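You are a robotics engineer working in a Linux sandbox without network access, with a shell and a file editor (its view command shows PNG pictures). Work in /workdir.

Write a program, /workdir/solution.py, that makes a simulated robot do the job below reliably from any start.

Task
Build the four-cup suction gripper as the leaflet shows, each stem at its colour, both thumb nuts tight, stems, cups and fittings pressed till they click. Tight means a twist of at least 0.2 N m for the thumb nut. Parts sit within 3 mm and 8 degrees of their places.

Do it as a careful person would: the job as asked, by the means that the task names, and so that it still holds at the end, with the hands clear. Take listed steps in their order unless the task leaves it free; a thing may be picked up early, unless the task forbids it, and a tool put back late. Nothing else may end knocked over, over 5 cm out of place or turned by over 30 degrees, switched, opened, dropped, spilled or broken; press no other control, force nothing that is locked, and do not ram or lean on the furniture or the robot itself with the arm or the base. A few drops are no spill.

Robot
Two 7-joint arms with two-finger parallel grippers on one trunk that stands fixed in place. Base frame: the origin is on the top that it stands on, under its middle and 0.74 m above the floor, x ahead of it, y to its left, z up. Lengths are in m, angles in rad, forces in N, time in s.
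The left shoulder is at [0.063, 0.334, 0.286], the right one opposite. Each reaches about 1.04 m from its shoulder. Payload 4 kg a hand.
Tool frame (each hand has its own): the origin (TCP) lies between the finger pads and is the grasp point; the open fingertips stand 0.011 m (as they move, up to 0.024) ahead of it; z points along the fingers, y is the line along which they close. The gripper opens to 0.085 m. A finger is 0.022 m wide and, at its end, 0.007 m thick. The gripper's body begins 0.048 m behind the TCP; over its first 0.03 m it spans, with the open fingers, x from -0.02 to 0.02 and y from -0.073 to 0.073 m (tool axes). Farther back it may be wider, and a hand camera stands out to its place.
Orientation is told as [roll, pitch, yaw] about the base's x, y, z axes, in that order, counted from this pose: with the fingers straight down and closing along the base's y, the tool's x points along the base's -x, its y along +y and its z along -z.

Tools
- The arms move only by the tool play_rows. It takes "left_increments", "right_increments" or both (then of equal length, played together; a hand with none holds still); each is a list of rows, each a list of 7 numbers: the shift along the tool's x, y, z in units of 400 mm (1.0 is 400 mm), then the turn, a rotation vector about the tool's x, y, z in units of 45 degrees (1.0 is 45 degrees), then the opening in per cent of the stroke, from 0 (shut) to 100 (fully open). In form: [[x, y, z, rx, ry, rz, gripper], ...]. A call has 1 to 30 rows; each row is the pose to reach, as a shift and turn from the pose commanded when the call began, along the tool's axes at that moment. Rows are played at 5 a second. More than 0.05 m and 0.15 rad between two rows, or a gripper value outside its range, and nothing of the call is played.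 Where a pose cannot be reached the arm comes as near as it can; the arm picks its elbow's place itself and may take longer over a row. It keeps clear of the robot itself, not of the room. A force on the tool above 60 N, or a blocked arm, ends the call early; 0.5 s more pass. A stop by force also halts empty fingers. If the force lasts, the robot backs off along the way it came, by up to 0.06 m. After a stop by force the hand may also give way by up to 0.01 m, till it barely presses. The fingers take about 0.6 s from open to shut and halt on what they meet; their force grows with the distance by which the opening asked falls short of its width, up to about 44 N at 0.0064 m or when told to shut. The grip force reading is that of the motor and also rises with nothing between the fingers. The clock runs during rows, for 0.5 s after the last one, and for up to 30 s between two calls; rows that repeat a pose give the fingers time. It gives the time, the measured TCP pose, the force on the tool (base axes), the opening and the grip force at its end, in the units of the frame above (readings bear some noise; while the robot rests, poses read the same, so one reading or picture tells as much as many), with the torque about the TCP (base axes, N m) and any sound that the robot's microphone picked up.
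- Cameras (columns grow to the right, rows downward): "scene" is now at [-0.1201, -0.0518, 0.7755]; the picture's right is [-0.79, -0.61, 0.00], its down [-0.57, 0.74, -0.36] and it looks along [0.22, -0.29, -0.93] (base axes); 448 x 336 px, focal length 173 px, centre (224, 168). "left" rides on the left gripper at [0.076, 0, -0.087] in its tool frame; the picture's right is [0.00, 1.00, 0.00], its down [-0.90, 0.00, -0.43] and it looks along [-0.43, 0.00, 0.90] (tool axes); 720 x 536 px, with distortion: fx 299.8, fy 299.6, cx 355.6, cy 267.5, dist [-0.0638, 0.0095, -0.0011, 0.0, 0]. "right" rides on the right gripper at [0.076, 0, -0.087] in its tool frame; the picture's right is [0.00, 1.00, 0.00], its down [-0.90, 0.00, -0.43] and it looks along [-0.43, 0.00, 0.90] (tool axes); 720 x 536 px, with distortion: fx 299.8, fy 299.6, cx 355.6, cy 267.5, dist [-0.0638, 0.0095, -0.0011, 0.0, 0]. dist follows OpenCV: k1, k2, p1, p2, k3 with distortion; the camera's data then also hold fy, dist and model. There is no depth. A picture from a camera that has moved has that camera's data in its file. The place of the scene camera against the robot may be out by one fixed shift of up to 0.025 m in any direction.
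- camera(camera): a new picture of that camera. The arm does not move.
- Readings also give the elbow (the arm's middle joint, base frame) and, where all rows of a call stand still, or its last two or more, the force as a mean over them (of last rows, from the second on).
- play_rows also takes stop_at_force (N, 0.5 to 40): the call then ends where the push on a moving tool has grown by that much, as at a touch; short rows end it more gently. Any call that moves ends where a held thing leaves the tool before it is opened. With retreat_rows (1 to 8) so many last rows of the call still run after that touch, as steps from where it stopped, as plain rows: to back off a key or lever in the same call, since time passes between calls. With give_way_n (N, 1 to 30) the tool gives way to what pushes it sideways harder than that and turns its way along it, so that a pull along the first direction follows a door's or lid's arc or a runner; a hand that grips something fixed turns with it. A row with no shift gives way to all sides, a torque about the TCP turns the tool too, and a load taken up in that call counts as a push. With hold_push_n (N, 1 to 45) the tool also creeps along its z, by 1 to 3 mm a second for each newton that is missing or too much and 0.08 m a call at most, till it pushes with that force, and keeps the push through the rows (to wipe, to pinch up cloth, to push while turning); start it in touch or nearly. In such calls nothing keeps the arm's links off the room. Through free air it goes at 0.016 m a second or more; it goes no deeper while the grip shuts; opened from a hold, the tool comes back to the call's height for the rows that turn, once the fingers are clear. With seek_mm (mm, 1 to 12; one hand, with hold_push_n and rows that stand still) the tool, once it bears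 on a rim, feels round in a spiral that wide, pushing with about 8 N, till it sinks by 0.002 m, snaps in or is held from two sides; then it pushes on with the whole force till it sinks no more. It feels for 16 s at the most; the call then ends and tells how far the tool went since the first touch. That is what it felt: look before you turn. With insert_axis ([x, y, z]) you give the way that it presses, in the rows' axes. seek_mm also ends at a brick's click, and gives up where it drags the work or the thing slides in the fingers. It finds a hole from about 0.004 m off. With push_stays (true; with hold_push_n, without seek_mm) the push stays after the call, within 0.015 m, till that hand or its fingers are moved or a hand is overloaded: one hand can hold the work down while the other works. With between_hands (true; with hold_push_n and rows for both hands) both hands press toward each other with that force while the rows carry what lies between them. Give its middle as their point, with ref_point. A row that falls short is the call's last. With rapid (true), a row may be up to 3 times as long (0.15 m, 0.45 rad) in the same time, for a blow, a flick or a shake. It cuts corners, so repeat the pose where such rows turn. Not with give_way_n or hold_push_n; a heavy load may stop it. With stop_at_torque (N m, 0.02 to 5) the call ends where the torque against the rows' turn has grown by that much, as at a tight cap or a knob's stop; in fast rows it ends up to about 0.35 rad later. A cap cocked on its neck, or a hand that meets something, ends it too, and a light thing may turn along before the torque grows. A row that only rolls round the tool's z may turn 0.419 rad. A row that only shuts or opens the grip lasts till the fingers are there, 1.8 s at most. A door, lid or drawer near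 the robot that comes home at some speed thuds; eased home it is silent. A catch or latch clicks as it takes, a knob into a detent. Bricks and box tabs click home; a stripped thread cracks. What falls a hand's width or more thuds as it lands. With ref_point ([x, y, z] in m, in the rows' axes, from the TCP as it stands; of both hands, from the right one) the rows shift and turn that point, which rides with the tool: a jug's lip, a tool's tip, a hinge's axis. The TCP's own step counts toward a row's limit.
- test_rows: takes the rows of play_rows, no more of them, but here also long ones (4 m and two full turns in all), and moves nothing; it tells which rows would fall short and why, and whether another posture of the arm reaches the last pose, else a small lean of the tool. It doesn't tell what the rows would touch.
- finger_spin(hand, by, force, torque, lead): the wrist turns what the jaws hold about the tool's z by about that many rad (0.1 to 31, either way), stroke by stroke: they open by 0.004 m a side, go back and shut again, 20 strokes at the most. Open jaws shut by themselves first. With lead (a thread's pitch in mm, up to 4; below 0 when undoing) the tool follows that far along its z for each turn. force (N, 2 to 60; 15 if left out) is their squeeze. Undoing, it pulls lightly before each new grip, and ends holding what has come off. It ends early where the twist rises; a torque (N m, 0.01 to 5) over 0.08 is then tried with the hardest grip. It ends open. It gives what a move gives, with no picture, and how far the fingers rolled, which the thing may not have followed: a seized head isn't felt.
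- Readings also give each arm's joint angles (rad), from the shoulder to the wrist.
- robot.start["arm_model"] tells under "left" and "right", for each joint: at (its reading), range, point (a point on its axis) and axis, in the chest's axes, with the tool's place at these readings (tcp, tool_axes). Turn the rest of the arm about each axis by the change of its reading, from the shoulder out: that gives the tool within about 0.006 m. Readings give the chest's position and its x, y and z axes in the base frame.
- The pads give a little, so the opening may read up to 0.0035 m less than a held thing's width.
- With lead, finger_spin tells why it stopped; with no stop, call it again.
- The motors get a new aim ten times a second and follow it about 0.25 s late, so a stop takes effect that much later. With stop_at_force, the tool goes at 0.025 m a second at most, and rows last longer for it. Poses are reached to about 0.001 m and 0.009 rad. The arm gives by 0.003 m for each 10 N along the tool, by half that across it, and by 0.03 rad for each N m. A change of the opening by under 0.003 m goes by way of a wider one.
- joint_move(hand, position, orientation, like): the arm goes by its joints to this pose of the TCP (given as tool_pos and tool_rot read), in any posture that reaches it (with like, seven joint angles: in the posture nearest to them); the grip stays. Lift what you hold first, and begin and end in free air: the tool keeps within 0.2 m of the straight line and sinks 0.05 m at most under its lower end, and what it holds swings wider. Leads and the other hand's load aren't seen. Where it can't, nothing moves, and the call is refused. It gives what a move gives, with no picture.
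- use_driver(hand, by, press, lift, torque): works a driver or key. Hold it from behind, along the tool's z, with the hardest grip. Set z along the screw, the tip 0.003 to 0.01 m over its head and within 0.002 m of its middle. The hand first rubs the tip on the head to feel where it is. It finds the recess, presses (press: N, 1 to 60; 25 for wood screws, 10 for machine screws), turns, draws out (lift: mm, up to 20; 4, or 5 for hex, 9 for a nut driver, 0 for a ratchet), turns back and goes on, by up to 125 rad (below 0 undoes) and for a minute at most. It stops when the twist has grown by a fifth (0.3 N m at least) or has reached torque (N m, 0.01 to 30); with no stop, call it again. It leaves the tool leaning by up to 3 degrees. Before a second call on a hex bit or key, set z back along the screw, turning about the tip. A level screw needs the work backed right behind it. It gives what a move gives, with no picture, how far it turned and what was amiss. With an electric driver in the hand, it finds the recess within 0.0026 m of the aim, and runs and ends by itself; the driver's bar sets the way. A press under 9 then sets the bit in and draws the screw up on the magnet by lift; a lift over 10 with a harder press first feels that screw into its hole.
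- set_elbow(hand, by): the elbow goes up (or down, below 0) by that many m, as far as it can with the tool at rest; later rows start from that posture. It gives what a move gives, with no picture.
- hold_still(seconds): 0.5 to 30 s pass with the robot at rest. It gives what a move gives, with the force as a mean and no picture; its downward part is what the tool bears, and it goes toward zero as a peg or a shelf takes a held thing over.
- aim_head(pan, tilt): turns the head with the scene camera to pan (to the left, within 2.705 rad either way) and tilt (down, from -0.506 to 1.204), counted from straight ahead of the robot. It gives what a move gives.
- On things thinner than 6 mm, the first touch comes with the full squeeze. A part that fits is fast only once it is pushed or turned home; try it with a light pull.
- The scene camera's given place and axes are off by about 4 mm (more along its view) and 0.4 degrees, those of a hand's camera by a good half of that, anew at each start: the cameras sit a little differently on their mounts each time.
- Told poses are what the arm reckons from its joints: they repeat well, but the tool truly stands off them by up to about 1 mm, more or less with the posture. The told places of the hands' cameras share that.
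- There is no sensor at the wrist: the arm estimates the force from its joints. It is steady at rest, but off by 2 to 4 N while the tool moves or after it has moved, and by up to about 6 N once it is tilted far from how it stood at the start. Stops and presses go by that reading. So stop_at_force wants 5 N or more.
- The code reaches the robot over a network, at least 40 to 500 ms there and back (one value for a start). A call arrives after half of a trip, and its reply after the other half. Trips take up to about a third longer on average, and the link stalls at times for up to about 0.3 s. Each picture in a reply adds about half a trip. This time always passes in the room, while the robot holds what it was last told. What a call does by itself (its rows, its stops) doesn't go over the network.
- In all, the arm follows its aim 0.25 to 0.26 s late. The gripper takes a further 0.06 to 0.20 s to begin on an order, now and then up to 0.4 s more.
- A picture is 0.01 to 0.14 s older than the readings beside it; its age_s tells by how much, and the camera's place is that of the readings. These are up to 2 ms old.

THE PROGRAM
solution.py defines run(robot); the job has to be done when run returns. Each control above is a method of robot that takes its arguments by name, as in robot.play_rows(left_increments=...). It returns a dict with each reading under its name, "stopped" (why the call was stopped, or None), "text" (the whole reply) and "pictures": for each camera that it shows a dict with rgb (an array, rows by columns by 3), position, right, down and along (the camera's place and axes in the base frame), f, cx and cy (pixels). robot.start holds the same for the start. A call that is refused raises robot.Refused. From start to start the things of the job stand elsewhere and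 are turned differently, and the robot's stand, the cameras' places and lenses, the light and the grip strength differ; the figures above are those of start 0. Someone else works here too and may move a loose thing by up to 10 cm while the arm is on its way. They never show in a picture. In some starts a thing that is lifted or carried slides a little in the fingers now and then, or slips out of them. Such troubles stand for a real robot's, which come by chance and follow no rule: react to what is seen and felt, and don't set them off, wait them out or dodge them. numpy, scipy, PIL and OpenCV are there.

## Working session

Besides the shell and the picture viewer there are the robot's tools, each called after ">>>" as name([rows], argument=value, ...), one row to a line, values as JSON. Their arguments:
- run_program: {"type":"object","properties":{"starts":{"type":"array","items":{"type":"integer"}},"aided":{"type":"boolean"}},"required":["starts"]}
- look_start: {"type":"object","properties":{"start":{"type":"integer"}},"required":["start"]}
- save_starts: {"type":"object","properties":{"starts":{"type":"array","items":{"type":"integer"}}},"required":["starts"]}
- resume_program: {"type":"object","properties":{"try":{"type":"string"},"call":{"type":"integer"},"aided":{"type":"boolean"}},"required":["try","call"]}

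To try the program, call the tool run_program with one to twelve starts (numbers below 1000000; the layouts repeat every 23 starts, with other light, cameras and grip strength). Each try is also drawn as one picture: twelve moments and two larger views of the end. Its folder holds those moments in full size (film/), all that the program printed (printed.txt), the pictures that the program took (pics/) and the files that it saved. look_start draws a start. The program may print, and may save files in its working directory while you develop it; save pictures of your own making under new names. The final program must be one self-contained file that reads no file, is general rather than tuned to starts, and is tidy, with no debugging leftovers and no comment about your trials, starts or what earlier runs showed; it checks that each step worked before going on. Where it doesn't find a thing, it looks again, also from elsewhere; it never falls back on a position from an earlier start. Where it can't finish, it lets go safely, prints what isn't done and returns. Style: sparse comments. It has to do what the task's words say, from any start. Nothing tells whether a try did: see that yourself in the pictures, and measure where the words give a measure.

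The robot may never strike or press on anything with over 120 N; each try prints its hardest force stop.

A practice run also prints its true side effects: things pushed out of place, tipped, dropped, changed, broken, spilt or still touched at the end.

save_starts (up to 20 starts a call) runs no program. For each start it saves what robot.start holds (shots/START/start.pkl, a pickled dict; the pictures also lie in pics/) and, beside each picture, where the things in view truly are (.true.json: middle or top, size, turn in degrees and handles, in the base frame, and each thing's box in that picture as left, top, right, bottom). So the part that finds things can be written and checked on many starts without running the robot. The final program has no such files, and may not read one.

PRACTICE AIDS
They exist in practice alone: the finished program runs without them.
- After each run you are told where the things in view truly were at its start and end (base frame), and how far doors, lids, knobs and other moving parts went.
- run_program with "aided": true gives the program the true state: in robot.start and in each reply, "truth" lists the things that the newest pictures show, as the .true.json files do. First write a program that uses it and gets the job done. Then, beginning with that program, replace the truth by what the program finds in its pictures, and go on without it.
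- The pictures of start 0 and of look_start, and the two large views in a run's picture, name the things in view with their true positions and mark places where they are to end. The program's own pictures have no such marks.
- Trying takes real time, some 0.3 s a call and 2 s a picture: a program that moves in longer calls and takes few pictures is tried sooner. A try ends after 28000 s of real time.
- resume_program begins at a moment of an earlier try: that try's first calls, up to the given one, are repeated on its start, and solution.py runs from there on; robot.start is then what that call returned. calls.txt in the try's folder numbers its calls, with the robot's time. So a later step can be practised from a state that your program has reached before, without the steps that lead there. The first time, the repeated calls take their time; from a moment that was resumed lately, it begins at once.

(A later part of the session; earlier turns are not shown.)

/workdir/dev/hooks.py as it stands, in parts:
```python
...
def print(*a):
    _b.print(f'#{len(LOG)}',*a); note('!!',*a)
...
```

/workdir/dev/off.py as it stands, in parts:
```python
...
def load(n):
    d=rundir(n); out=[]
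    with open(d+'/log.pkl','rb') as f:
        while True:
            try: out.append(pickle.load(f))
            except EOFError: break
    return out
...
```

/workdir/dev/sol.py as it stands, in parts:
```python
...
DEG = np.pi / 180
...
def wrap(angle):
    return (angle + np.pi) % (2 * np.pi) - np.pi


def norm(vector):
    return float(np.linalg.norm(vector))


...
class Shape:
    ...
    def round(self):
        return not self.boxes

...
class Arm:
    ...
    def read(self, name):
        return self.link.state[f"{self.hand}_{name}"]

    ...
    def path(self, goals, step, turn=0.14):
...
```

```bash
cd /workdir; for s in 29 31 34 38 40; do echo == $s; grep -E "stop_at_torque" runs/022_start$s/trace.txt | sed -E "s/ r \{'stop_at_torque': 0.3\}//; s/, /,/g; s/  +/ /g" | tr -d "'" | awk '{print}' | grep stopped | cut -c1-150 | head -9; done
```

```text
== 29
#189 417.1 r {stop_at_torque: 0.3} p[307.2,-252.9,75.1] r[0.005,0.002,1.876] F[-1.5,4.7,1.7] T[-0.45,0.1,-0.34] o0.0245 g28.6 {stopped: row 17: torque
#193 424.1 r {stop_at_torque: 0.3} p[307.8,-252.3,75.1] r[-0.007,-0.005,-2.023] F[0.5,0.8,0.5] T[-0.2,0.03,-0.09] o0.0252 g28.5 {stopped: row 4: torqu
#197 430.1 r {stop_at_torque: 0.3} p[309.1,-252.0,75.5] r[0.001,-0.004,-2.628] F[-0.7,2.8,-2.2] T[-0.29,0.03,-0.15] o0.0248 g28.5 {stopped: row 8: tor
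#201 435.4 r {stop_at_torque: 0.3} p[307.5,-252.6,75.0] r[-0.002,-0.002,-1.953] F[0.0,2.0,0.2] T[-0.2,0.11,-0.03] o0.0248 g28.7 {stopped: row 3: torqu
#205 440.5 r {stop_at_torque: 0.3} p[307.8,-251.8,75.5] r[-0.002,-0.002,-1.928] F[-0.6,1.6,1.0] T[-0.22,-0.13,-0.17] o0.0245 g28.7 {stopped: row 4: to
#209 446.1 r {stop_at_torque: 0.3} p[307.9,-252.0,75.3] r[0.002,0.0,-2.086] F[0.8,1.7,0.4] T[-0.23,0.12,-0.18] o0.0252 g28.9 {stopped: row 5: torque}
#213 452.3 r {stop_at_torque: 0.3} p[309.1,-252.2,75.7] r[0.0,-0.004,-2.597] F[-1.2,2.1,-0.3] T[-0.24,-0.13,-0.03] o0.0248 g28.5 {stopped: row 7: torq
#217 458.0 r {stop_at_torque: 0.3} p[307.6,-252.8,75.5] r[-0.002,-0.002,-1.972] F[-0.7,2.0,-1.6] T[-0.08,0.03,-0.08] o0.0248 g28.7 {stopped: row 3: to
#225 477.0 r {stop_at_torque: 0.3} p[308.8,-252.3,75.5] r[-0.003,0.003,-2.674] F[0.3,2.7,-0.5] T[-0.1,0.18,-0.14] o0.0248 g28.7 {stopped: row 8: torqu
== 31
#258 558.2 r {stop_at_torque: 0.3} p[310.2,-243.7,75.2] r[0.001,-0.007,1.599] F[1.1,1.3,-0.6] T[0.01,0.36,0.06] o0.0245 g23.6 {stopped: row 18: torque
#262 565.0 r {stop_at_torque: 0.3} p[309.7,-243.6,75.4] r[-0.002,-0.003,-1.751] F[-0.9,1.5,2.4] T[-0.1,-0.03,0.18] o0.0245 g23.6 {stopped: row 3: torq
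#330 720.4 r {stop_at_torque: 0.3} p[309.2,-370.3,75.6] r[-0.003,-0.002,-1.99] F[0.1,4.7,2.0] T[-0.19,0.2,-0.02] o0.0245 g23.9 {stopped: row 4: torque
#338 743.2 r {stop_at_torque: 0.3} p[308.8,-370.4,75.4] r[0.003,0.0,1.628] F[-1.6,1.3,2.7] T[0.08,0.09,-0.04] o0.0248 g23.2 {stopped: row 18: torque}
#342 751.3 r {stop_at_torque: 0.3} p[308.4,-371.2,75.6] r[0.0,-0.009,-2.089] F[-0.4,2.3,2.1] T[0.04,0.17,0.08] o0.0245 g23.7 {stopped: row 4: torque}
#350 768.5 r {stop_at_torque: 0.3} p[308.9,-370.3,75.1] r[-0.003,0.002,-2.107] F[-0.2,1.5,1.0] T[-0.05,0.17,0.29] o0.0245 g23.5 {stopped: row 5: torqu
#358 790.0 r {stop_at_torque: 0.3} p[308.6,-371.5,74.9] r[0.005,0.005,1.588] F[0.9,2.1,1.8] T[0.0,0.27,0.15] o0.0248 g23.6 {stopped: row 18: torque}
#386 867.3 r {stop_at_torque: 0.3} p[308.7,-372.2,75.5] r[0.002,0.001,1.548] F[-0.3,-0.1,2.2] T[0.19,-0.09,0.07] o0.0245 g23.5 {stopped: row 18: torqu
#390 874.2 r {stop_at_torque: 0.3} p[308.6,-372.3,75.7] r[0.001,0.005,-1.634] F[0.6,1.5,1.7] T[-0.12,0.3,0.08] o0.0248 g23.8 {stopped: row 2: torque}
== 34
#471 968.5 r {stop_at_torque: 0.3} p[310.0,-241.9,75.9] r[0.002,-0.002,-1.814] F[-1.2,1.4,1.5] T[-0.06,-0.24,0.24] o0.0243 g19.9 {stopped: row 3: torq
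#479 986.3 r {stop_at_torque: 0.3} p[310.0,-242.2,74.9] r[-0.005,-0.002,-1.88] F[-1.0,0.9,2.6] T[-0.3,-0.15,0.18] o0.0248 g21.3 {stopped: row 3: torqu
#483 991.5 r {stop_at_torque: 0.3} p[309.9,-241.8,75.5] r[-0.001,-0.005,-1.911] F[-1.1,-0.4,2.5] T[-0.11,-0.1,0.22] o0.0248 g20.6 {stopped: row 4: tor
#487 996.2 r {stop_at_torque: 0.3} p[310.0,-241.7,75.6] r[0.0,-0.004,-1.883] F[0.6,-0.7,2.6] T[-0.02,0.13,0.1] o0.0248 g20.1 {stopped: row 3: torque}
#557 1152.3 r {stop_at_torque: 0.3} p[309.8,-368.5,75.1] r[0.0,0.0,-1.995] F[-0.9,1.4,2.7] T[0.04,-0.28,0.09] o0.0243 g20.4 {stopped: row 4: torque}
#561 1158.7 r {stop_at_torque: 0.3} p[310.6,-368.6,74.9] r[0.0,0.0,-2.723] F[-0.3,1.4,2.1] T[0.14,-0.15,0.19] o0.0248 g20.6 {stopped: row 8: torque}
#565 1164.4 r {stop_at_torque: 0.3} p[309.9,-368.0,75.5] r[-0.002,-0.007,-2.024] F[-1.1,1.3,1.6] T[0.01,-0.12,0.14] o0.0243 g19.9 {stopped: row 3: tor
#569 1169.8 r {stop_at_torque: 0.3} p[309.9,-368.4,75.3] r[-0.003,0.0,-2.039] F[-1.1,-0.5,1.2] T[0.02,0.0,0.11] o0.0243 g20.6 {stopped: row 4: torque}
#581 1201.9 r {stop_at_torque: 0.3} p[309.5,-369.7,75.6] r[0.009,0.004,2.267] F[-0.9,-0.9,1.6] T[0.01,-0.02,0.12] o0.0248 g20.8 {stopped: row 15: torq
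== 38
#208 426.8 r {stop_at_torque: 0.3} p[309.2,-246.5,75.7] r[-0.002,0.0,-1.897] F[0.7,-1.2,0.3] T[0.02,0.25,-0.15] o0.0245 g27.2 {stopped: row 4: torque}
#212 431.5 r {stop_at_torque: 0.3} p[309.6,-245.9,75.7] r[0.002,0.0,-1.972] F[-1.0,0.4,0.2] T[0.16,0.0,0.02] o0.0245 g26.8 {stopped: row 4: torque}
#224 460.3 r {stop_at_torque: 0.3} p[309.8,-245.8,75.9] r[-0.002,-0.005,-2.002] F[-0.2,-0.6,1.5] T[0.02,0.02,-0.02] o0.0245 g26.4 {stopped: row 3: tor
#228 465.8 r {stop_at_torque: 0.3} p[309.6,-245.7,75.9] r[-0.002,0.009,-2.0] F[-0.9,1.4,1.7] T[0.05,0.15,0.25] o0.0245 g27.1 {stopped: row 4: torque}
#232 470.9 r {stop_at_torque: 0.3} p[309.6,-245.8,75.7] r[-0.005,-0.004,-2.0] F[0.8,0.1,0.4] T[0.12,0.07,0.13] o0.0245 g27.2 {stopped: row 3: torque}
#236 478.4 r {stop_at_torque: 0.3} p[310.0,-246.6,75.5] r[0.002,0.002,3.016] F[-1.2,0.4,0.8] T[0.01,-0.01,0.03] o0.0245 g26.4 {stopped: row 11: torque
#240 484.5 r {stop_at_torque: 0.3} p[309.5,-246.3,76.3] r[-0.004,-0.002,-2.003] F[0.6,-1.0,0.3] T[0.16,0.19,0.0] o0.0245 g26.1 {stopped: row 3: torque
#244 490.0 r {stop_at_torque: 0.3} p[309.3,-246.2,75.5] r[0.002,0.002,-2.021] F[1.4,0.0,0.9] T[-0.03,0.2,-0.02] o0.0245 g26.0 {stopped: row 3: torque}
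#248 495.3 r {stop_at_torque: 0.3} p[310.0,-245.4,75.5] r[0.0,-0.004,-2.047] F[0.6,0.5,-0.1] T[-0.16,-0.09,-0.06] o0.0248 g26.2 {stopped: row 4: torqu
== 40
#198 475.4 r {stop_at_torque: 0.3} p[310.3,-244.9,75.0] r[0.002,-0.005,1.461] F[0.8,1.5,-0.2] T[-0.25,0.08,-0.18] o0.0245 g23.4 {stopped: row 18: torq
#202 485.0 r {stop_at_torque: 0.3} p[310.5,-244.6,74.6] r[0.002,-0.005,-3.032] F[0.9,0.1,1.6] T[-0.11,0.1,0.02] o0.0248 g23.4 {stopped: row 10: torque
#206 492.9 r {stop_at_torque: 0.3} p[310.9,-243.9,75.8] r[0.0,-0.002,-2.332] F[-0.1,1.5,0.2] T[-0.21,-0.08,-0.03] o0.0245 g23.4 {stopped: row 6: torqu
#210 498.8 r {stop_at_torque: 0.3} p[310.4,-245.1,75.9] r[0.0,-0.009,-1.775] F[0.4,1.0,1.2] T[-0.21,0.04,0.07] o0.0248 g23.7 {stopped: row 3: torque}
#281 671.2 r {stop_at_torque: 0.3} p[308.6,-372.2,75.4] r[0.002,-0.004,-2.002] F[0.0,-1.4,1.1] T[-0.18,-0.02,-0.2] o0.0245 g23.8 {stopped: row 4: torq
#285 678.0 r {stop_at_torque: 0.3} p[308.4,-372.6,75.3] r[-0.002,-0.002,-2.698] F[1.1,1.1,0.4] T[-0.24,0.09,0.09] o0.0248 g23.4 {stopped: row 8: torqu
#289 688.4 r {stop_at_torque: 0.3} p[308.2,-371.7,75.1] r[-0.003,0.011,1.64] F[1.3,1.1,0.2] T[-0.3,-0.01,0.03] o0.0248 g24.2 {stopped: row 18: torque}
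#293 699.7 r {stop_at_torque: 0.3} p[308.4,-372.6,75.5] r[0.0,0.005,2.262] F[-0.5,1.3,0.4] T[-0.28,0.01,-0.09] o0.0248 g23.7 {stopped: row 15: torque}
#305 737.4 r {stop_at_torque: 0.3} p[309.0,-371.8,75.4] r[0.002,-0.005,-2.143] F[0.3,1.7,1.1] T[-0.4,-0.07,0.13] o0.0248 g23.9 {stopped: row 5: torque
```

```bash
cd /workdir; cat dev/off.py | head -80; cat dev/hooks.py
```

```text
import sys, pickle, glob, os
sys.path.insert(0,'/workdir/dev')
from sol import *
np.set_printoptions(precision=4, suppress=True, linewidth=170)
def rundir(n): return glob.glob(f'/workdir/runs/{n[0]:03d}_start{n[1]}' if isinstance(n,tuple) else f'/workdir/runs/{int(n):03d}_*')[0]
def load(n):
    d=rundir(n); out=[]
    with open(d+'/log.pkl','rb') as f:
        while True:
            try: out.append(pickle.load(f))
            except EOFError: break
    return out
class Run:
    def __init__(s,n): s.d=rundir(n); s.log=load(n); s.eyes={}; s.c={}
    def tool(s,n):
        r=s.log[n-1]; h=r['hand']; st=r.get('state',r); a=st[h+'_tool_rot']
        return tool_at(st[h+'_tool_pos'],a[2],a[1],a[0])
    def shot(s,n):
        if n in s.c: return s.c[n]
        r=s.log[n-1]; h=r['hand']; pic=dict(r['pic']); pic['rgb']=cv2.imread(f'{s.d}/my/{n:04d}.png')[...,::-1]
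        if h not in s.eyes:
            s.eyes[h]=Eye(pic,s.tool(n))
            if os.path.exists(f'{s.d}/eye_{h}.pkl'): s.eyes[h].told,s.eyes[h].mount=pickle.load(open(f'{s.d}/eye_{h}.pkl','rb'))
        if len(s.c)>40: s.c.clear()
        s.c[n]=Shot(pic,s.eyes[h],s.tool(n),r['state'][h+'_opening']); s.c[n].n=n; return s.c[n]
    def cams(s,h='right'): return [r['n'] for r in s.log if r['name']=='camera' and r['hand']==h]
def draw(sights,zoom=3,box=None,pad=12,mask=False,size=None,label=None):
    sh=sights[0].shot if not isinstance(sights,Shot) else sights
    if isinstance(sights,Shot): sights=[]
    px=[s.pixels[s.visible()] for s in sights]
    if box is None:
        a=np.concatenate(px) if px else np.zeros((0,2))
        box=(0,0,720,536) if len(a)==0 else (max(0,int(a[:,0].min())-pad),max(0,int(a[:,1].min())-pad),min(720,int(a[:,0].max())+pad),min(536,int(a[:,1].max())+pad))
    if size: zoom=min(size[0]/(box[2]-box[0]),size[1]/(box[3]-box[1]))
    im=sh.rgb.copy()
    if mask: im[...,2]+=60*(1-sh.free)
    im=cv2.resize(np.clip(im[box[1]:box[3],box[0]:box[2]],0,255).astype(np.uint8),None,fx=zoom,fy=zoom,interpolation=cv2.INTER_CUBIC)
    for p in px:
        for u,v in p: cv2.circle(im,(int(((u-box[0]+.5)*zoom-.5)*8),int(((v-box[1]+.5)*zoom-.5)*8)),8,(255,0,255),-1,cv2.LINE_AA,3)
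    cv2.putText(im,label or str(getattr(sh,'n','')),(2,12),0,0.45,(255,255,0),1)
    return im
def mont(ims,cols,out='/tmp/m.png'):
    h=max(i.shape[0] for i in ims); w=max(i.shape[1] for i in ims)
    W=np.zeros((h*((len(ims)+cols-1)//cols),w*cols,3),np.uint8)
    for k,i in enumerate(ims): W[k//cols*h:k//cols*h+i.shape[0],k%cols*w:k%cols*w+i.shape[1]]=i
    cv2.imwrite(out,W[...,::-1])
class FShape(Shape):
    def ring(self, radius, z, x=0.0):
        angle = np.linspace(0, 2 * np.pi, 30, endpoint=False); cos, sin = np.cos(angle), np.sin(angle)
        return self.edge(np.c_[x + radius * cos, radius * sin, z + 0 * cos], np.c_[-sin, cos, 0 * cos])
    def turned(self, profile, x=0.0):
        profile = np.array(profile, float); self.profiles.append((x * MM, profile * MM))
        for a, b in zip(profile, profile[1:]):
            if a[1]!=b[1]: self.cones += [(x * MM, *((a + (b - a) * (k + 0.5) / 5) * MM), (b[0] - a[0]) / (b[1] - a[1])) for k in range(5)]
        return self
def ortho(q,P,z,hx,hy,s=3,grid=True):
    u,v=np.meshgrid(np.arange(-hx,hx,1/s),np.arange(-hy,hy,1/s))
    pts=apply(P,np.stack([u,v,z+0*u],-1)*MM); px=q.project(pts).astype(np.float32)
    im=cv2.remap(q.rgb,px,None,cv2.INTER_LINEAR).astype(np.uint8)
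    for x in range(-hx,hx,10):
        for y in range(-hy,hy,10):
            if grid: cv2.circle(im,((x+hx)*s,(y+hy)*s),2 if x%50==0 and y%50==0 else 1,(255,0,255) if x%50==0 or y%50==0 else (0,0,0),-1)
    return im
def tp(t): return flat(t['centre'][0], t['centre'][1], t['foot_top_z'][0], t['yaw'] * DEG)
KINDS={k.name:k for k in (PLUG,GASKET,PLATE,NUT,CUP,*FITTINGS)}
def worlds(R):
    out=[]
    with open(R.d+'/world.pkl','rb') as f:
        while True:
            try: out.append(pickle.load(f))
            except EOFError: return out
def bench(w):
    j=Job.__new__(Job); j.body=w['body']; j.boards=list(zip((SHEET_BOARD,RACK_BOARD),w['boards']))
    j.parts=[Part(KINDS[n],p,known=k,standing=s,port=u,mounted=m) for n,p,k,s,u,m in w['parts']]
    j.load=None if w['load'] is None else j.parts[w['load']]; j.hold=w['hold'] and Hold(*w['hold']); return j
def truths(R,ns,name):
    return [np.array(t['centre']) for n in ns for t in R.log[n-1].get('truth',[]) if t['name']==name.replace(' stem',' cup stem')]
VERBOSE[0]=False
import builtins as _b, traceback as _tb, time as _time
def print(*a):
    _b.print(f'#{len(LOG)}',*a); note('!!',*a)
def _p(P): return f"{(P[:3,3]*1000).round(1).tolist()} tilt {tilt_of(P)/DEG:.0f} ax {P[:3,2].round(2).tolist()} yaw {yaw_of(P)/DEG:.1f}"
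_M=[]
_fit0,_merit0,_find0,_plan0=fit,merit_of,find,plan_grasp
def fit(*a,**k):
    v,s=_fit0(*a,**k); _M.append(f"fit {s:.2f} {(v*1000).round(1).tolist()}"); return v,s
def merit_of(*a,**k):
    m=_merit0(*a,**k); _M[-1]=f"merit {m:.2f}"; return m
def find(shape,*a,**k):
    n=len(_M); t=_time.process_time(); o=_find0(shape,*a,**k); del _M[n:]
    note('find',next((q.name for q in (PLUG,NUT,CUP,GASKET,PLATE,*FITTINGS) if q.shape is shape),'body' if shape is BODY else 'board'),f'{_time.process_time()-t:.0f}s',[(round(float(m),2),(p[:3,3]*1000).round().astype(int).tolist(),round(tilt_of(p)/DEG)) for m,p in o[:5]]); return o
def plan_grasp(*a):
    t,w=_plan0(*a); note('grasp',_p(t),w); return t,w
def _hook(cls,name,tell,before=None):
    f=getattr(cls,name)
    def g(s,*a,**k):
        n=len(_M); r='EXC'
        if before: note(name,before(s,*a))
        try: r=f(s,*a,**k); return r
        finally:
            try:
                if tell: note(name,tell(s,r,*a),'|',' ; '.join(_M[n:][-7:]))
            except Exception as e: note(name,'hook failed',e)
            del _M[n:]
    setattr(cls,name,g)
def _dump(s):
    _pk.dump((s.arm.eye.told,s.arm.eye.mount),open('eye_right.pkl','wb'))
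    with open('world.pkl','ab') as f: _pk.dump(dict(n=len(LOG),body=s.body,home=s.body_home,boards=[p for _,p in s.boards],sounds=list(s.link.sounds),colours=getattr(s,'colours',None),hold=s.hold and (s.hold.pose,s.hold.width),load=s.load and s.parts.index(s.load),parts=[(p.kind.name,p.pose,p.known,p.standing,p.port,p.mounted) for p in s.parts]),f)
    return ''
_hook(Job,'calibrate',lambda s,r:_dump(s))
_hook(Job,'install',None,lambda s,k,port,f:f'======== {k.name} {port}'+_dump(s))
_hook(Job,'confirm',lambda s,r,p,q:_p(p.pose))
_hook(Job,'measure_hold',lambda s,r,*a:_p(s.hold.pose),lambda s,*a:_p(s.hold.pose)+_dump(s))
_hook(Job,'follow_body',lambda s,r,*a:f'{r} {_p(s.body)}')
_hook(Job,'find_body',lambda s,r,*a:_p(s.body))
_hook(Job,'check_seated',lambda s,r,*a:r)
_hook(Job,'spot',None,lambda s,*a:_dump(s))
_hook(Job,'settle',lambda s,r,p,*a:f'{_p(p.pose)} standing {p.standing}')
_hook(Job,'pocket_filled',lambda s,r,u,q:f'{u} {r}')
_run0=run
def run(robot):
    try: _run0(robot)
    except Exception: print(_tb.format_exc())
```

```bash
cd /workdir; grep -l finger_spin runs/*/calls.txt; cat > /tmp/q.py <<'E'
import sys; sys.path.insert(0,'/workdir/dev')
from off import *
for d in sorted(glob.glob('/workdir/runs/0*')):
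    if 'finger_spin' not in open(d+'/calls.txt').read() or not os.path.exists(d+'/log.pkl'): continue
    n=int(d.split('/')[-1][:3])
    for r in load(n):
        if r['name']=='finger_spin':
            print(n,r['n'],r.get('args'),{k:v for k,v in r.items() if k in('stopped','heard','right_torque','clock')}); t=r.get('text') or r.get('state',{}).get('text'); print('   ',t[:500] if t else r.keys())
E
python3 /tmp/q.py; for s in 29 30 31 32 33 34 35 36 37 38 39 40; do echo -n "$s: "; grep -oE " o0\.0[0-9]+ g[0-9.]+" runs/022_start$s/trace.txt | awk '{o=substr($1,2)*1000; g=substr($2,2)+0; b=int(o/6); if(g>m[b])m[b]=g} END{for(b=0;b<14;b++) if(m[b]>3) printf "%d:%.0f ",b*6,m[b]; print ""}'; done
```

```text
runs/011_start8/calls.txt
runs/013_start8/calls.txt
29: 12:29 18:29 24:30 48:29 54:29 
30: 12:35 18:35 24:35 48:35 54:35 
31: 12:24 18:24 24:24 30:9 48:24 54:24 
32: 12:26 18:26 24:26 48:26 
33: 12:46 18:45 24:46 48:45 54:45 
34: 12:22 18:21 24:21 30:6 48:21 54:21 
35: 12:29 24:29 48:29 54:29 
36: 12:22 18:22 24:22 48:22 
37: 12:30 18:30 24:30 48:30 54:29 
38: 12:28 18:28 24:28 48:27 54:27 
39: 12:28 18:28 24:28 48:28 
40: 12:24 18:24 24:24 30:10 48:24 54:24 Traceback (most recent call last):
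  File "/tmp/q.py", line 4, in <module>
    if 'finger_spin' not in open(d+'/calls.txt').read() or not os.path.exists(d+'/log.pkl'): continue
                            ~~~~^^^^^^^^^^^^^^^^
FileNotFoundError: [Errno 2] No such file or directory: '/workdir/runs/002_start1/calls.txt'
```

```bash
cd /workdir; sed -i "s#glob.glob('/workdir/runs/0\*')#['/workdir/runs/011_start8','/workdir/runs/013_start8']#" /tmp/q.py; python3 /tmp/q.py; grep -n finger_spin runs/011_start8/calls.txt runs/013_start8/calls.txt | cut -c1-300; grep -A2 finger_spin runs/01[13]_start8/trace.txt | cut -c1-500 | head -30
```

```text
11 23 {'hand': 'right', 'by': 25, 'lead': 1.0, 'torque': 0.3} {'stopped': 'the grip shut on nothing', 'clock': 175.3, 'right_torque': [-0.23, 0.03, -0.18]}
    clock: 175.3
left_tool_pos: [0.45, 0.3497, 0.2486]
left_tool_rot: [-0.002, 0.003, 1.569]
left_ft_force: [-0.5, 0.1, -1.0]
left_mean force: [-0.69, 0.25, -0.98]
left_torque: [-0.06, 0.03, -0.04]
left_opening: 0.0847
left_grip_force: 0.1
left_joint angles: [0.286, 0.262, 0.436, 1.772, -0.126, 1.134, 1.763]
left_elbow: [0.169, 0.3039, 0.692]
right_tool_pos: [0.308, -0.3766, 0.0875]
right_tool_rot: [0.025, -0.002, 1.752]
right_ft_force: [-0.6, 0.3, 0.1]
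right_mean force: [-0.54, 0.36, 0.31]
right_to
11 25 {'hand': 'right', 'by': 25, 'lead': 1.0, 'torque': 0.3} {'stopped': 'the grip shut on nothing', 'clock': 199.8, 'right_torque': [-0.02, 0.19, -0.08]}
    clock: 199.8
left_tool_pos: [0.45, 0.3497, 0.2486]
left_tool_rot: [-0.002, 0.003, 1.569]
left_ft_force: [1.0, 1.3, -0.6]
left_mean force: [1.34, 1.34, -0.43]
left_torque: [-0.19, 0.17, 0.02]
left_opening: 0.0847
left_grip_force: 0.0
left_joint angles: [0.286, 0.262, 0.436, 1.772, -0.126, 1.134, 1.763]
left_elbow: [0.169, 0.3039, 0.692]
right_tool_pos: [0.3133, -0.3667, 0.0852]
right_tool_rot: [0.024, 0.0, 1.583]
right_ft_force: [0.2, -1.3, -0.3]
right_mean force: [0.39, -1.48, -0.37]
right_torqu
11 27 {'hand': 'right', 'by': 25, 'lead': 1.0, 'torque': 0.3} {'stopped': 'the jaws are shut, and hold nothing', 'clock': 202.5, 'right_torque': [-0.1, 0.28, -0.07]}
    clock: 202.5
left_tool_pos: [0.45, 0.3497, 0.2486]
left_tool_rot: [-0.002, 0.003, 1.569]
left_ft_force: [1.2, 1.4, 0.0]
left_mean force: [1.16, 1.44, -0.15]
left_torque: [-0.19, 0.19, 0.0]
left_opening: 0.0847
left_grip_force: 0.2
left_joint angles: [0.286, 0.262, 0.436, 1.772, -0.126, 1.134, 1.763]
left_elbow: [0.169, 0.3039, 0.692]
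right_tool_pos: [0.3133, -0.3667, 0.0852]
right_tool_rot: [0.024, 0.0, 1.583]
right_ft_force: [0.6, -0.7, 0.0]
right_mean force: [0.6, -1.01, -0.05]
right_torque: [
11 29 {'hand': 'right', 'by': 25, 'lead': 1.0, 'torque': 0.3} {'stopped': 'the jaws are shut, and hold nothing', 'clock': 205.1, 'right_torque': [0.02, 0.26, -0.07]}
    clock: 205.1
left_tool_pos: [0.45, 0.3497, 0.2486]
left_tool_rot: [-0.002, 0.003, 1.569]
left_ft_force: [1.4, 0.4, -0.5]
left_mean force: [1.47, 0.72, -0.2]
left_torque: [-0.05, 0.24, 0.02]
left_opening: 0.0847
left_grip_force: 0.0
left_joint angles: [0.286, 0.262, 0.436, 1.772, -0.126, 1.134, 1.763]
left_elbow: [0.169, 0.3039, 0.692]
right_tool_pos: [0.3133, -0.3667, 0.0852]
right_tool_rot: [0.024, 0.0, 1.583]
right_ft_force: [0.3, -1.7, 0.2]
right_mean force: [0.54, -1.21, -0.03]
right_torque:
13 3 {'hand': 'right', 'by': 20, 'lead': 1.0, 'torque': 0.3} {'stopped': None, 'clock': 227.6, 'right_torque': [-0.18, 0.08, -0.1]}
    clock: 227.6
left_tool_pos: [0.4498, 0.3497, 0.2486]
left_tool_rot: [-0.002, 0.004, 1.569]
left_ft_force: [0.4, -0.2, 0.0]
left_mean force: [0.52, -0.15, 0.15]
left_torque: [0.02, 0.14, -0.02]
left_opening: 0.0847
left_grip_force: 0.2
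left_joint angles: [0.286, 0.262, 0.435, 1.772, -0.126, 1.134, 1.761]
left_elbow: [0.169, 0.3039, 0.6917]
right_tool_pos: [0.3167, -0.3736, 0.0801]
right_tool_rot: [0.011, -0.001, -1.213]
right_ft_force: [-0.8, 0.7, -0.1]
right_mean force: [-0.13, 0.76, -0.38]
righ
13 5 {'hand': 'right', 'by': 20, 'lead': 1.0, 'torque': 0.3} {'stopped': None, 'clock': 299.8, 'right_torque': [-0.27, -0.11, -0.12]}
    clock: 299.8
left_tool_pos: [0.4498, 0.3497, 0.2486]
left_tool_rot: [-0.002, 0.004, 1.569]
left_ft_force: [0.0, 1.6, 0.5]
left_mean force: [-0.15, 1.51, 0.19]
left_torque: [-0.26, 0.17, -0.01]
left_opening: 0.0847
left_grip_force: 0.0
left_joint angles: [0.284, 0.262, 0.433, 1.772, -0.124, 1.134, 1.761]
left_elbow: [0.1689, 0.305, 0.6919]
right_tool_pos: [0.3165, -0.3733, 0.0784]
right_tool_rot: [0.002, -0.005, -1.21]
right_ft_force: [-1.6, 0.7, 0.2]
right_mean force: [-1.68, 0.68, 0.02]
right_t
13 7 {'hand': 'right', 'by': 20, 'lead': 1.0, 'torque': 0.3} {'stopped': 'the twist at the wrist rose to the torque asked for', 'clock': 327.2, 'right_torque': [0.05, -0.06, -0.12]}
    clock: 327.2
left_tool_pos: [0.4498, 0.3497, 0.2486]
left_tool_rot: [-0.002, 0.004, 1.569]
left_ft_force: [1.1, 2.1, -0.6]
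left_mean force: [1.01, 2.26, -0.74]
left_torque: [-0.31, 0.15, 0.02]
left_opening: 0.0847
left_grip_force: 0.0
left_joint angles: [0.283, 0.262, 0.433, 1.772, -0.124, 1.134, 1.761]
left_elbow: [0.1689, 0.305, 0.6919]
right_tool_pos: [0.3158, -0.3727, 0.0781]
right_tool_rot: [0.0, -0.004, -0.71]
right_ft_force: [-1.8, -0.9, -0.7]
right_mean force: [-1.71, -0.71, -0.59]
right
runs/011_start8/calls.txt:94:94 175.3 s finger_spin
runs/011_start8/calls.txt:96:96 199.8 s finger_spin
runs/011_start8/calls.txt:98:98 202.5 s finger_spin
runs/011_start8/calls.txt:100:100 205.1 s finger_spin
runs/013_start8/calls.txt:100:100 227.6 s finger_spin
runs/013_start8/calls.txt:102:102 299.8 s finger_spin
runs/013_start8/calls.txt:104:104 327.2 s finger_spin
runs/011_start8/trace.txt:#23 175.3 r finger_spin {'by': 25, 'lead': 1.0, 'torque': 0.3} p[308.0, -376.6, 87.5] r[0.025, -0.002, 1.752] F[-0.6, 0.3, 0.1] o0.0148 g31.8 {'stopped': 'the grip shut on nothing', 'fingers rolled': 4.538, 'strokes': 2}
runs/011_start8/trace.txt-#24 camera right 
runs/011_start8/trace.txt-   {'name': 'thumb nut', 'centre': [0.307, -0.375, 0.061], 'size': [0.026, 0.024, 0.015], 'yaw': -69.0, 'tilt': 86, 'foot_top_z': [0.045, 0.077]} [-0.23, 0.03, -0.18] [0.38, 0.374, 0.716, 2.426, -0.496, 0.503, -0.642]
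runs/011_start8/trace.txt:#25 199.8 r finger_spin {'by': 25, 'lead': 1.0, 'torque': 0.3} p[313.3, -366.7, 85.2] r[0.024, 0.0, 1.583] F[0.2, -1.3, -0.3] o0.0 g25.8 {'stopped': 'the grip shut on nothing', 'fingers rolled': 3.316, 'strokes': 2}
runs/011_start8/trace.txt-#26 camera right 
runs/011_start8/trace.txt-   {'name': 'thumb nut', 'centre': [0.298, -0.386, 0.061], 'size': [0.026, 0.024, 0.015], 'yaw': 176.0, 'tilt': 90, 'foot_top_z': [0.045, 0.077]} [-0.02, 0.19, -0.08] [0.754, 0.611, 1.274, 2.426, -0.894, 0.764, -0.353]
runs/011_start8/trace.txt:#27 202.5 r finger_spin {'by': 25, 'lead': 1.0, 'torque': 0.3} p[313.3, -366.7, 85.2] r[0.024, 0.0, 1.583] F[0.6, -0.7, 0.0] o0.0 g25.5 {'stopped': 'the jaws are shut, and hold nothing', 'fingers rolled': 0.0, 'strokes': 0}
runs/011_start8/trace.txt-#28 camera right 
runs/011_start8/trace.txt-   {'name': 'thumb nut', 'centre': [0.298, -0.386, 0.061], 'size': [0.026, 0.024, 0.015], 'yaw': 176.0, 'tilt': 90, 'foot_top_z': [0.045, 0.077]} [-0.1, 0.28, -0.07] [0.754, 0.611, 1.274, 2.426, -0.894, 0.764, -0.353]
runs/011_start8/trace.txt:#29 205.1 r finger_spin {'by': 25, 'lead': 1.0, 'torque': 0.3} p[313.3, -366.7, 85.2] r[0.024, 0.0, 1.583] F[0.3, -1.7, 0.2] o0.0 g25.3 {'stopped': 'the jaws are shut, and hold nothing', 'fingers rolled': 0.0, 'strokes': 0}
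runs/011_start8/trace.txt-#30 camera right 
runs/011_start8/trace.txt-   {'name': 'thumb nut', 'centre': [0.298, -0.386, 0.061], 'size': [0.026, 0.024, 0.015], 'yaw': 176.0, 'tilt': 90, 'foot_top_z': [0.045, 0.077]} [0.02, 0.26, -0.07] [0.754, 0.611, 1.274, 2.426, -0.894, 0.764, -0.353]
--
runs/013_start8/trace.txt:#3 227.6 r finger_spin {'by': 20, 'lead': 1.0, 'torque': 0.3} p[316.7, -373.6, 80.1] r[0.011, -0.001, -1.213] F[-0.8, 0.7, -0.1] T[-0.18, 0.08, -0.1] o0.038 g0.0 {'fingers rolled': 16.93, 'strokes': 6}
runs/013_start8/trace.txt-#4 camera right 
runs/013_start8/trace.txt-   [([0.316, -0.309, 0.03], [0.0, 0.061], 90.0, 0), ([0.316, -0.309, 0.044], [0.039, 0.049], 90.0, 0), ([0.317, -0.373, 0.059], [0.051, 0.066], -97.0, 0)] [0.721, 0.63, 1.285, 2.45, -0.986, 0.756, -3.025]
runs/013_start8/trace.txt:#5 299.8 r finger_spin {'by': 20, 'lead': 1.0, 'torque': 0.3} p[316.5, -373.3, 78.4] r[0.002, -0.005, -1.21] F[-1.6, 0.7, 0.2] T[-0.27, -0.11, -0.12] o0.0384 g0.1 {'fingers rolled': 15.708, 'strokes': 6}
runs/013_start8/trace.txt-#6 camera right 
runs/013_start8/trace.txt-   [([0.316, -0.309, 0.03], [0.0, 0.061], 90.0, 0), ([0.316, -0.309, 0.044], [0.039, 0.049], 90.0, 0), ([0.317, -0.373, 0.056], [0.049, 0.064], 75.0, 0)] [0.737, 0.658, 1.307, 2.447, -0.998, 0.777, -3.014]
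runs/013_start8/trace.txt:#7 327.2 r finger_spin {'by': 20, 'lead': 1.0, 'torque': 0.3} p[315.8, -372.7, 78.1] r[0.0, -0.004, -0.71] F[-1.8, -0.9, -0.7] T[0.05, -0.06, -0.12] o0.0376 g0.1 {'stopped': 'the twist at the wrist rose to the torque asked for', 'fingers rolled': 2.67, 'strokes': 3}
runs/013_start8/trace.txt-#8 camera right 
runs/013_start8/trace.txt-   [([0.316, -0.309, 0.03], [0.0, 0.061], 90.0, 0), ([0.316, -0.309, 0.043], [0.038, 0.049], 90.0, 0), ([0.316, -0.373, 0.056], [0.048, 0.063], -112.0, 0)] [0.682, 0.581, 1.189, 2.449, -0.941, 0.682, -2.599]
```

```bash
cd /workdir; cat > /tmp/q.py <<'E'
import sys; sys.path.insert(0,'/workdir/dev')
from off import *
run=int(sys.argv[1])
for s in map(int,sys.argv[2:]):
    L=load((run,s)); print('==',s); line=''
    def nut(r):
        p=np.array(r['right_tool_pos']); c=[t for t in r.get('truth',[]) if t['name']=='thumb nut' and norm(np.array(t['centre'])[:2]-p[:2])<0.01]
        return c[0] if c else None
    for i,r in enumerate(L):
        if r['name']=='play_rows' and 'stop_at_torque' in r['args']:
            a,b=nut(L[i-1]),nut(r)
            st=wrap(L[i-1]['right_tool_rot'][2]-r['right_tool_rot'][2]-2)+2
            dy=None if not(a and b) else round((a['yaw']-b['yaw']+20)%360-20)
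            line+=f"#{r['n']} {st/DEG:.0f}/{dy}{'S' if r['stopped'] else ''} {r['right_torque'][2]-L[i+1]['right_torque'][2]:.2f} | "
    print(line)
E
python3 /tmp/q.py 22 29 31 33 34 38 40
```

```text
== 29
#145 188/189 -0.02 | #149 189/190 0.04 | #153 189/185 0.09 | #157 188/180 0.00 | #161 188/186 0.02 | #165 189/188 0.13 | #169 188/189 0.04 | #173 189/189 -0.01 | #177 189/184 0.02 | #181 188/180 -0.03 | #185 188/187 -0.09 | #189 162/145S -0.20 | #193 26/0S -0.03 | #197 60/0S 0.01 | #201 21/0S 0.04 | #205 20/0S -0.11 | #209 29/0S -0.10 | #213 59/1S 0.04 | #217 22/0S -0.04 | #221 188/1 0.38 | #225 63/0S -0.19 | #229 22/0S -0.01 | #233 98/1S 0.09 | #237 24/0S 0.00 | #241 170/1S -0.06 | #245 25/0S 0.07 | #261 23/0S -0.02 | #265 27/0S 0.04 | #269 25/0S 0.07 | #273 25/1S -0.03 | #277 26/0S 0.00 | #281 26/0S 0.09 | #285 28/0S 0.03 | #289 28/0S 0.02 | #293 25/0S -0.19 | #297 31/0S -0.11 | #301 188/1 0.23 | #305 100/0S 0.16 | #309 188/1 0.18 | #313 28/0S 0.10 | #317 188/1 0.22 | #321 188/0 0.20 | #325 29/1S 0.07 | #329 188/0 0.22 | #333 188/1 0.20 | #337 140/0S 0.11 | #341 188/1 0.34 | #345 35/0S -0.04 | #349 189/0 0.35 | #353 188/1 0.36 | #357 179/0S 0.03 | #361 188/1 0.23 | #365 188/0 0.34 | #369 37/0S 0.01 | #373 188/1 0.22 | #389 35/0S 0.17 | #393 36/0S 0.01 | #397 36/0S -0.08 | #401 188/1 0.27 | #405 108/0S 0.04 | #409 188/0 0.28 | #413 76/0S 0.06 | #417 184/1S 0.04 | #421 187/0 0.28 | #425 187/1 0.18 | #429 187/1 0.31 | #433 188/0 0.32 | #437 4/0S 0.09 | #441 188/1 0.34 | #445 78/0S 0.00 | #449 183/0S 0.09 | #453 4/0S 0.08 | 
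== 31
#214 188/187 0.06 | #218 188/190 0.02 | #222 188/188 0.00 | #226 188/182 -0.02 | #230 188/181 -0.05 | #234 188/180 0.01 | #238 188/180 -0.05 | #242 188/181 0.02 | #246 188/181 -0.09 | #250 188/181 0.02 | #254 188/181 -0.05 | #258 178/170S -0.03 | #262 10/11S 0.15 | #282 188/188 0.00 | #286 189/182 0.04 | #290 189/181 -0.01 | #294 189/179 -0.04 | #298 188/180 -0.06 | #302 189/180 -0.04 | #306 189/180 -0.01 | #310 188/180 0.04 | #314 188/180 0.02 | #318 189/182 0.03 | #322 188/180 0.00 | #326 188/180 0.14 | #330 23/16S -0.14 | #334 188/2 0.10 | #338 176/1S 0.03 | #342 29/0S -0.03 | #346 188/1 0.15 | #350 30/0S 0.12 | #354 188/1 0.07 | #358 178/0S 0.06 | #374 188/4 0.22 | #378 188/0 0.21 | #382 188/1 0.14 | #386 180/0S -0.10 | #390 3/0S 0.03 | 
== 33
#176 188/188 0.04 | #180 188/188 -0.04 | #184 188/189 0.04 | #188 188/184 0.05 | #192 188/186 0.04 | #196 188/188 0.08 | #200 188/189 -0.05 | #204 188/189 -0.03 | #208 188/185 0.04 | #212 188/188 -0.02 | #216 188/188 0.01 | #220 130/131S -0.15 | #224 17/4S -0.10 | #404 188/186 -0.04 | #408 189/188 -0.09 | #412 188/189 -0.02 | #416 188/191 0.05 | #420 188/184 -0.09 | #424 189/187 -0.05 | #428 189/188 0.04 | #432 189/189 0.04 | #436 189/189 0.06 | #440 189/183 0.03 | #444 188/188 0.10 | #448 146/129S -0.31 | #452 5/2S -0.16 | 
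== 34
#423 187/188 0.02 | #427 188/189 0.03 | #431 189/184 0.13 | #435 188/180 0.06 | #439 188/180 0.04 | #443 188/180 0.03 | #447 188/181 -0.03 | #451 188/179 0.00 | #455 188/180 -0.01 | #459 189/181 0.01 | #463 188/181 0.05 | #467 187/178 0.20 | #471 13/4S 0.12 | #475 188/2 0.06 | #479 17/0S 0.05 | #483 18/1S 0.05 | #487 17/0S 0.03 | #509 188/189 0.03 | #513 189/185 0.05 | #517 188/180 -0.02 | #521 189/180 0.01 | #525 188/180 0.07 | #529 188/180 0.01 | #533 189/181 0.02 | #537 189/180 0.06 | #541 189/181 0.00 | #545 188/180 0.00 | #549 188/182 -0.03 | #553 188/179 0.12 | #557 23/15S -0.12 | #561 66/0S 0.00 | #565 25/1S -0.01 | #569 26/0S -0.09 | #573 188/1 0.15 | #577 188/1 0.23 | #581 139/0S 0.01 | #585 189/1 0.12 | #589 34/0S 0.08 | #593 188/1 0.18 | #609 188/0 0.17 | #613 32/0S 0.01 | #617 188/0 0.13 | #621 188/1 0.20 | #625 188/0 0.15 | #629 188/0 0.17 | #633 4/0S 0.07 | #637 107/0S -0.03 | #641 188/0 0.17 | #645 11/0S -0.04 | #649 188/0 0.21 | #653 151/1S -0.09 | #657 0/0S -0.04 | 
== 38
#160 188/189 0.03 | #164 189/189 -0.05 | #168 188/183 0.07 | #172 189/180 0.00 | #176 188/180 0.00 | #180 188/180 0.05 | #184 188/181 -0.06 | #188 188/181 0.06 | #192 188/181 0.00 | #196 189/180 0.01 | #200 188/188 0.02 | #204 188/170 0.16 | #208 17/12S -0.15 | #212 23/1S 0.07 | #216 188/1 0.13 | #220 188/1 0.08 | #224 24/0S 0.01 | #228 24/0S 0.16 | #232 24/0S 0.07 | #236 96/0S -0.06 | #240 24/1S 0.04 | #244 25/0S 0.03 | #248 26/0S 0.05 | #252 28/0S 0.02 | #256 25/0S -0.08 | #260 25/0S -0.09 | #276 62/0S -0.12 | #280 26/1S -0.11 | #284 64/0S 0.01 | #288 63/0S 0.02 | #292 188/1 0.14 | #296 65/0S 0.02 | #300 27/0S -0.17 | #304 28/0S -0.07 | #308 188/1 0.21 | #312 63/0S 0.10 | #316 188/0 0.34 | #320 74/1S -0.03 | #324 141/1S -0.02 | #328 1/0S 0.05 | #348 188/188 0.03 | #352 188/183 -0.02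 | #356 188/180 -0.01 | #360 188/180 -0.01 | #364 188/181 0.01 | #368 188/181 -0.02 | #372 188/180 0.00 | #376 188/182 0.00 | #380 188/181 0.07 | #384 188/180 0.01 | #388 188/182 -0.03 | #392 188/180 0.05 | #396 31/22S 0.12 | #400 33/0S -0.04 | #404 188/1 0.24 | #408 34/0S -0.03 | #412 188/1 0.17 | #416 188/1 0.27 | #420 41/0S 0.07 | #424 38/1S 0.02 | #428 1/1S 0.07 | 
== 40
#154 188/187 0.00 | #158 189/189 0.04 | #162 189/189 -0.01 | #166 188/182 0.05 | #170 189/179 -0.02 | #174 188/180 0.04 | #178 188/180 -0.04 | #182 188/180 0.03 | #186 188/181 -0.02 | #190 188/180 -0.02 | #194 188/181 0.02 | #198 185/176S -0.14 | #202 83/0S 0.01 | #206 43/1S -0.08 | #210 11/0S 0.05 | #233 188/189 0.01 | #237 189/183 0.03 | #241 188/179 0.06 | #245 188/180 0.01 | #249 188/180 -0.02 | #253 188/180 -0.02 | #257 188/179 0.01 | #261 188/180 0.00 | #265 188/180 -0.01 | #269 188/180 0.00 | #273 188/181 0.08 | #277 188/179 0.13 | #281 24/15S -0.21 | #285 64/1S 0.07 | #289 175/0S 0.03 | #293 140/1S 0.02 | #297 189/1 0.02 | #301 188/0 0.00 | #305 32/0S 0.07 | #309 188/1 0.03 | #313 34/0S 0.04 | #329 104/4S -0.08 | #333 188/0 0.14 | #337 188/1 0.14 | #341 146/0S 0.05 | #345 74/0S 0.09 | #349 188/1 0.14 | #353 37/0S 0.10 | #357 188/0 0.14 | #361 110/0S 0.03 | #365 188/1 0.10 | #369 110/0S 0.10 | #373 188/0 0.23 | #377 74/0S 0.11 | #381 38/0S 0.05 | #385 41/0S 0.05 | #389 5/0S 0.06 | 
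```

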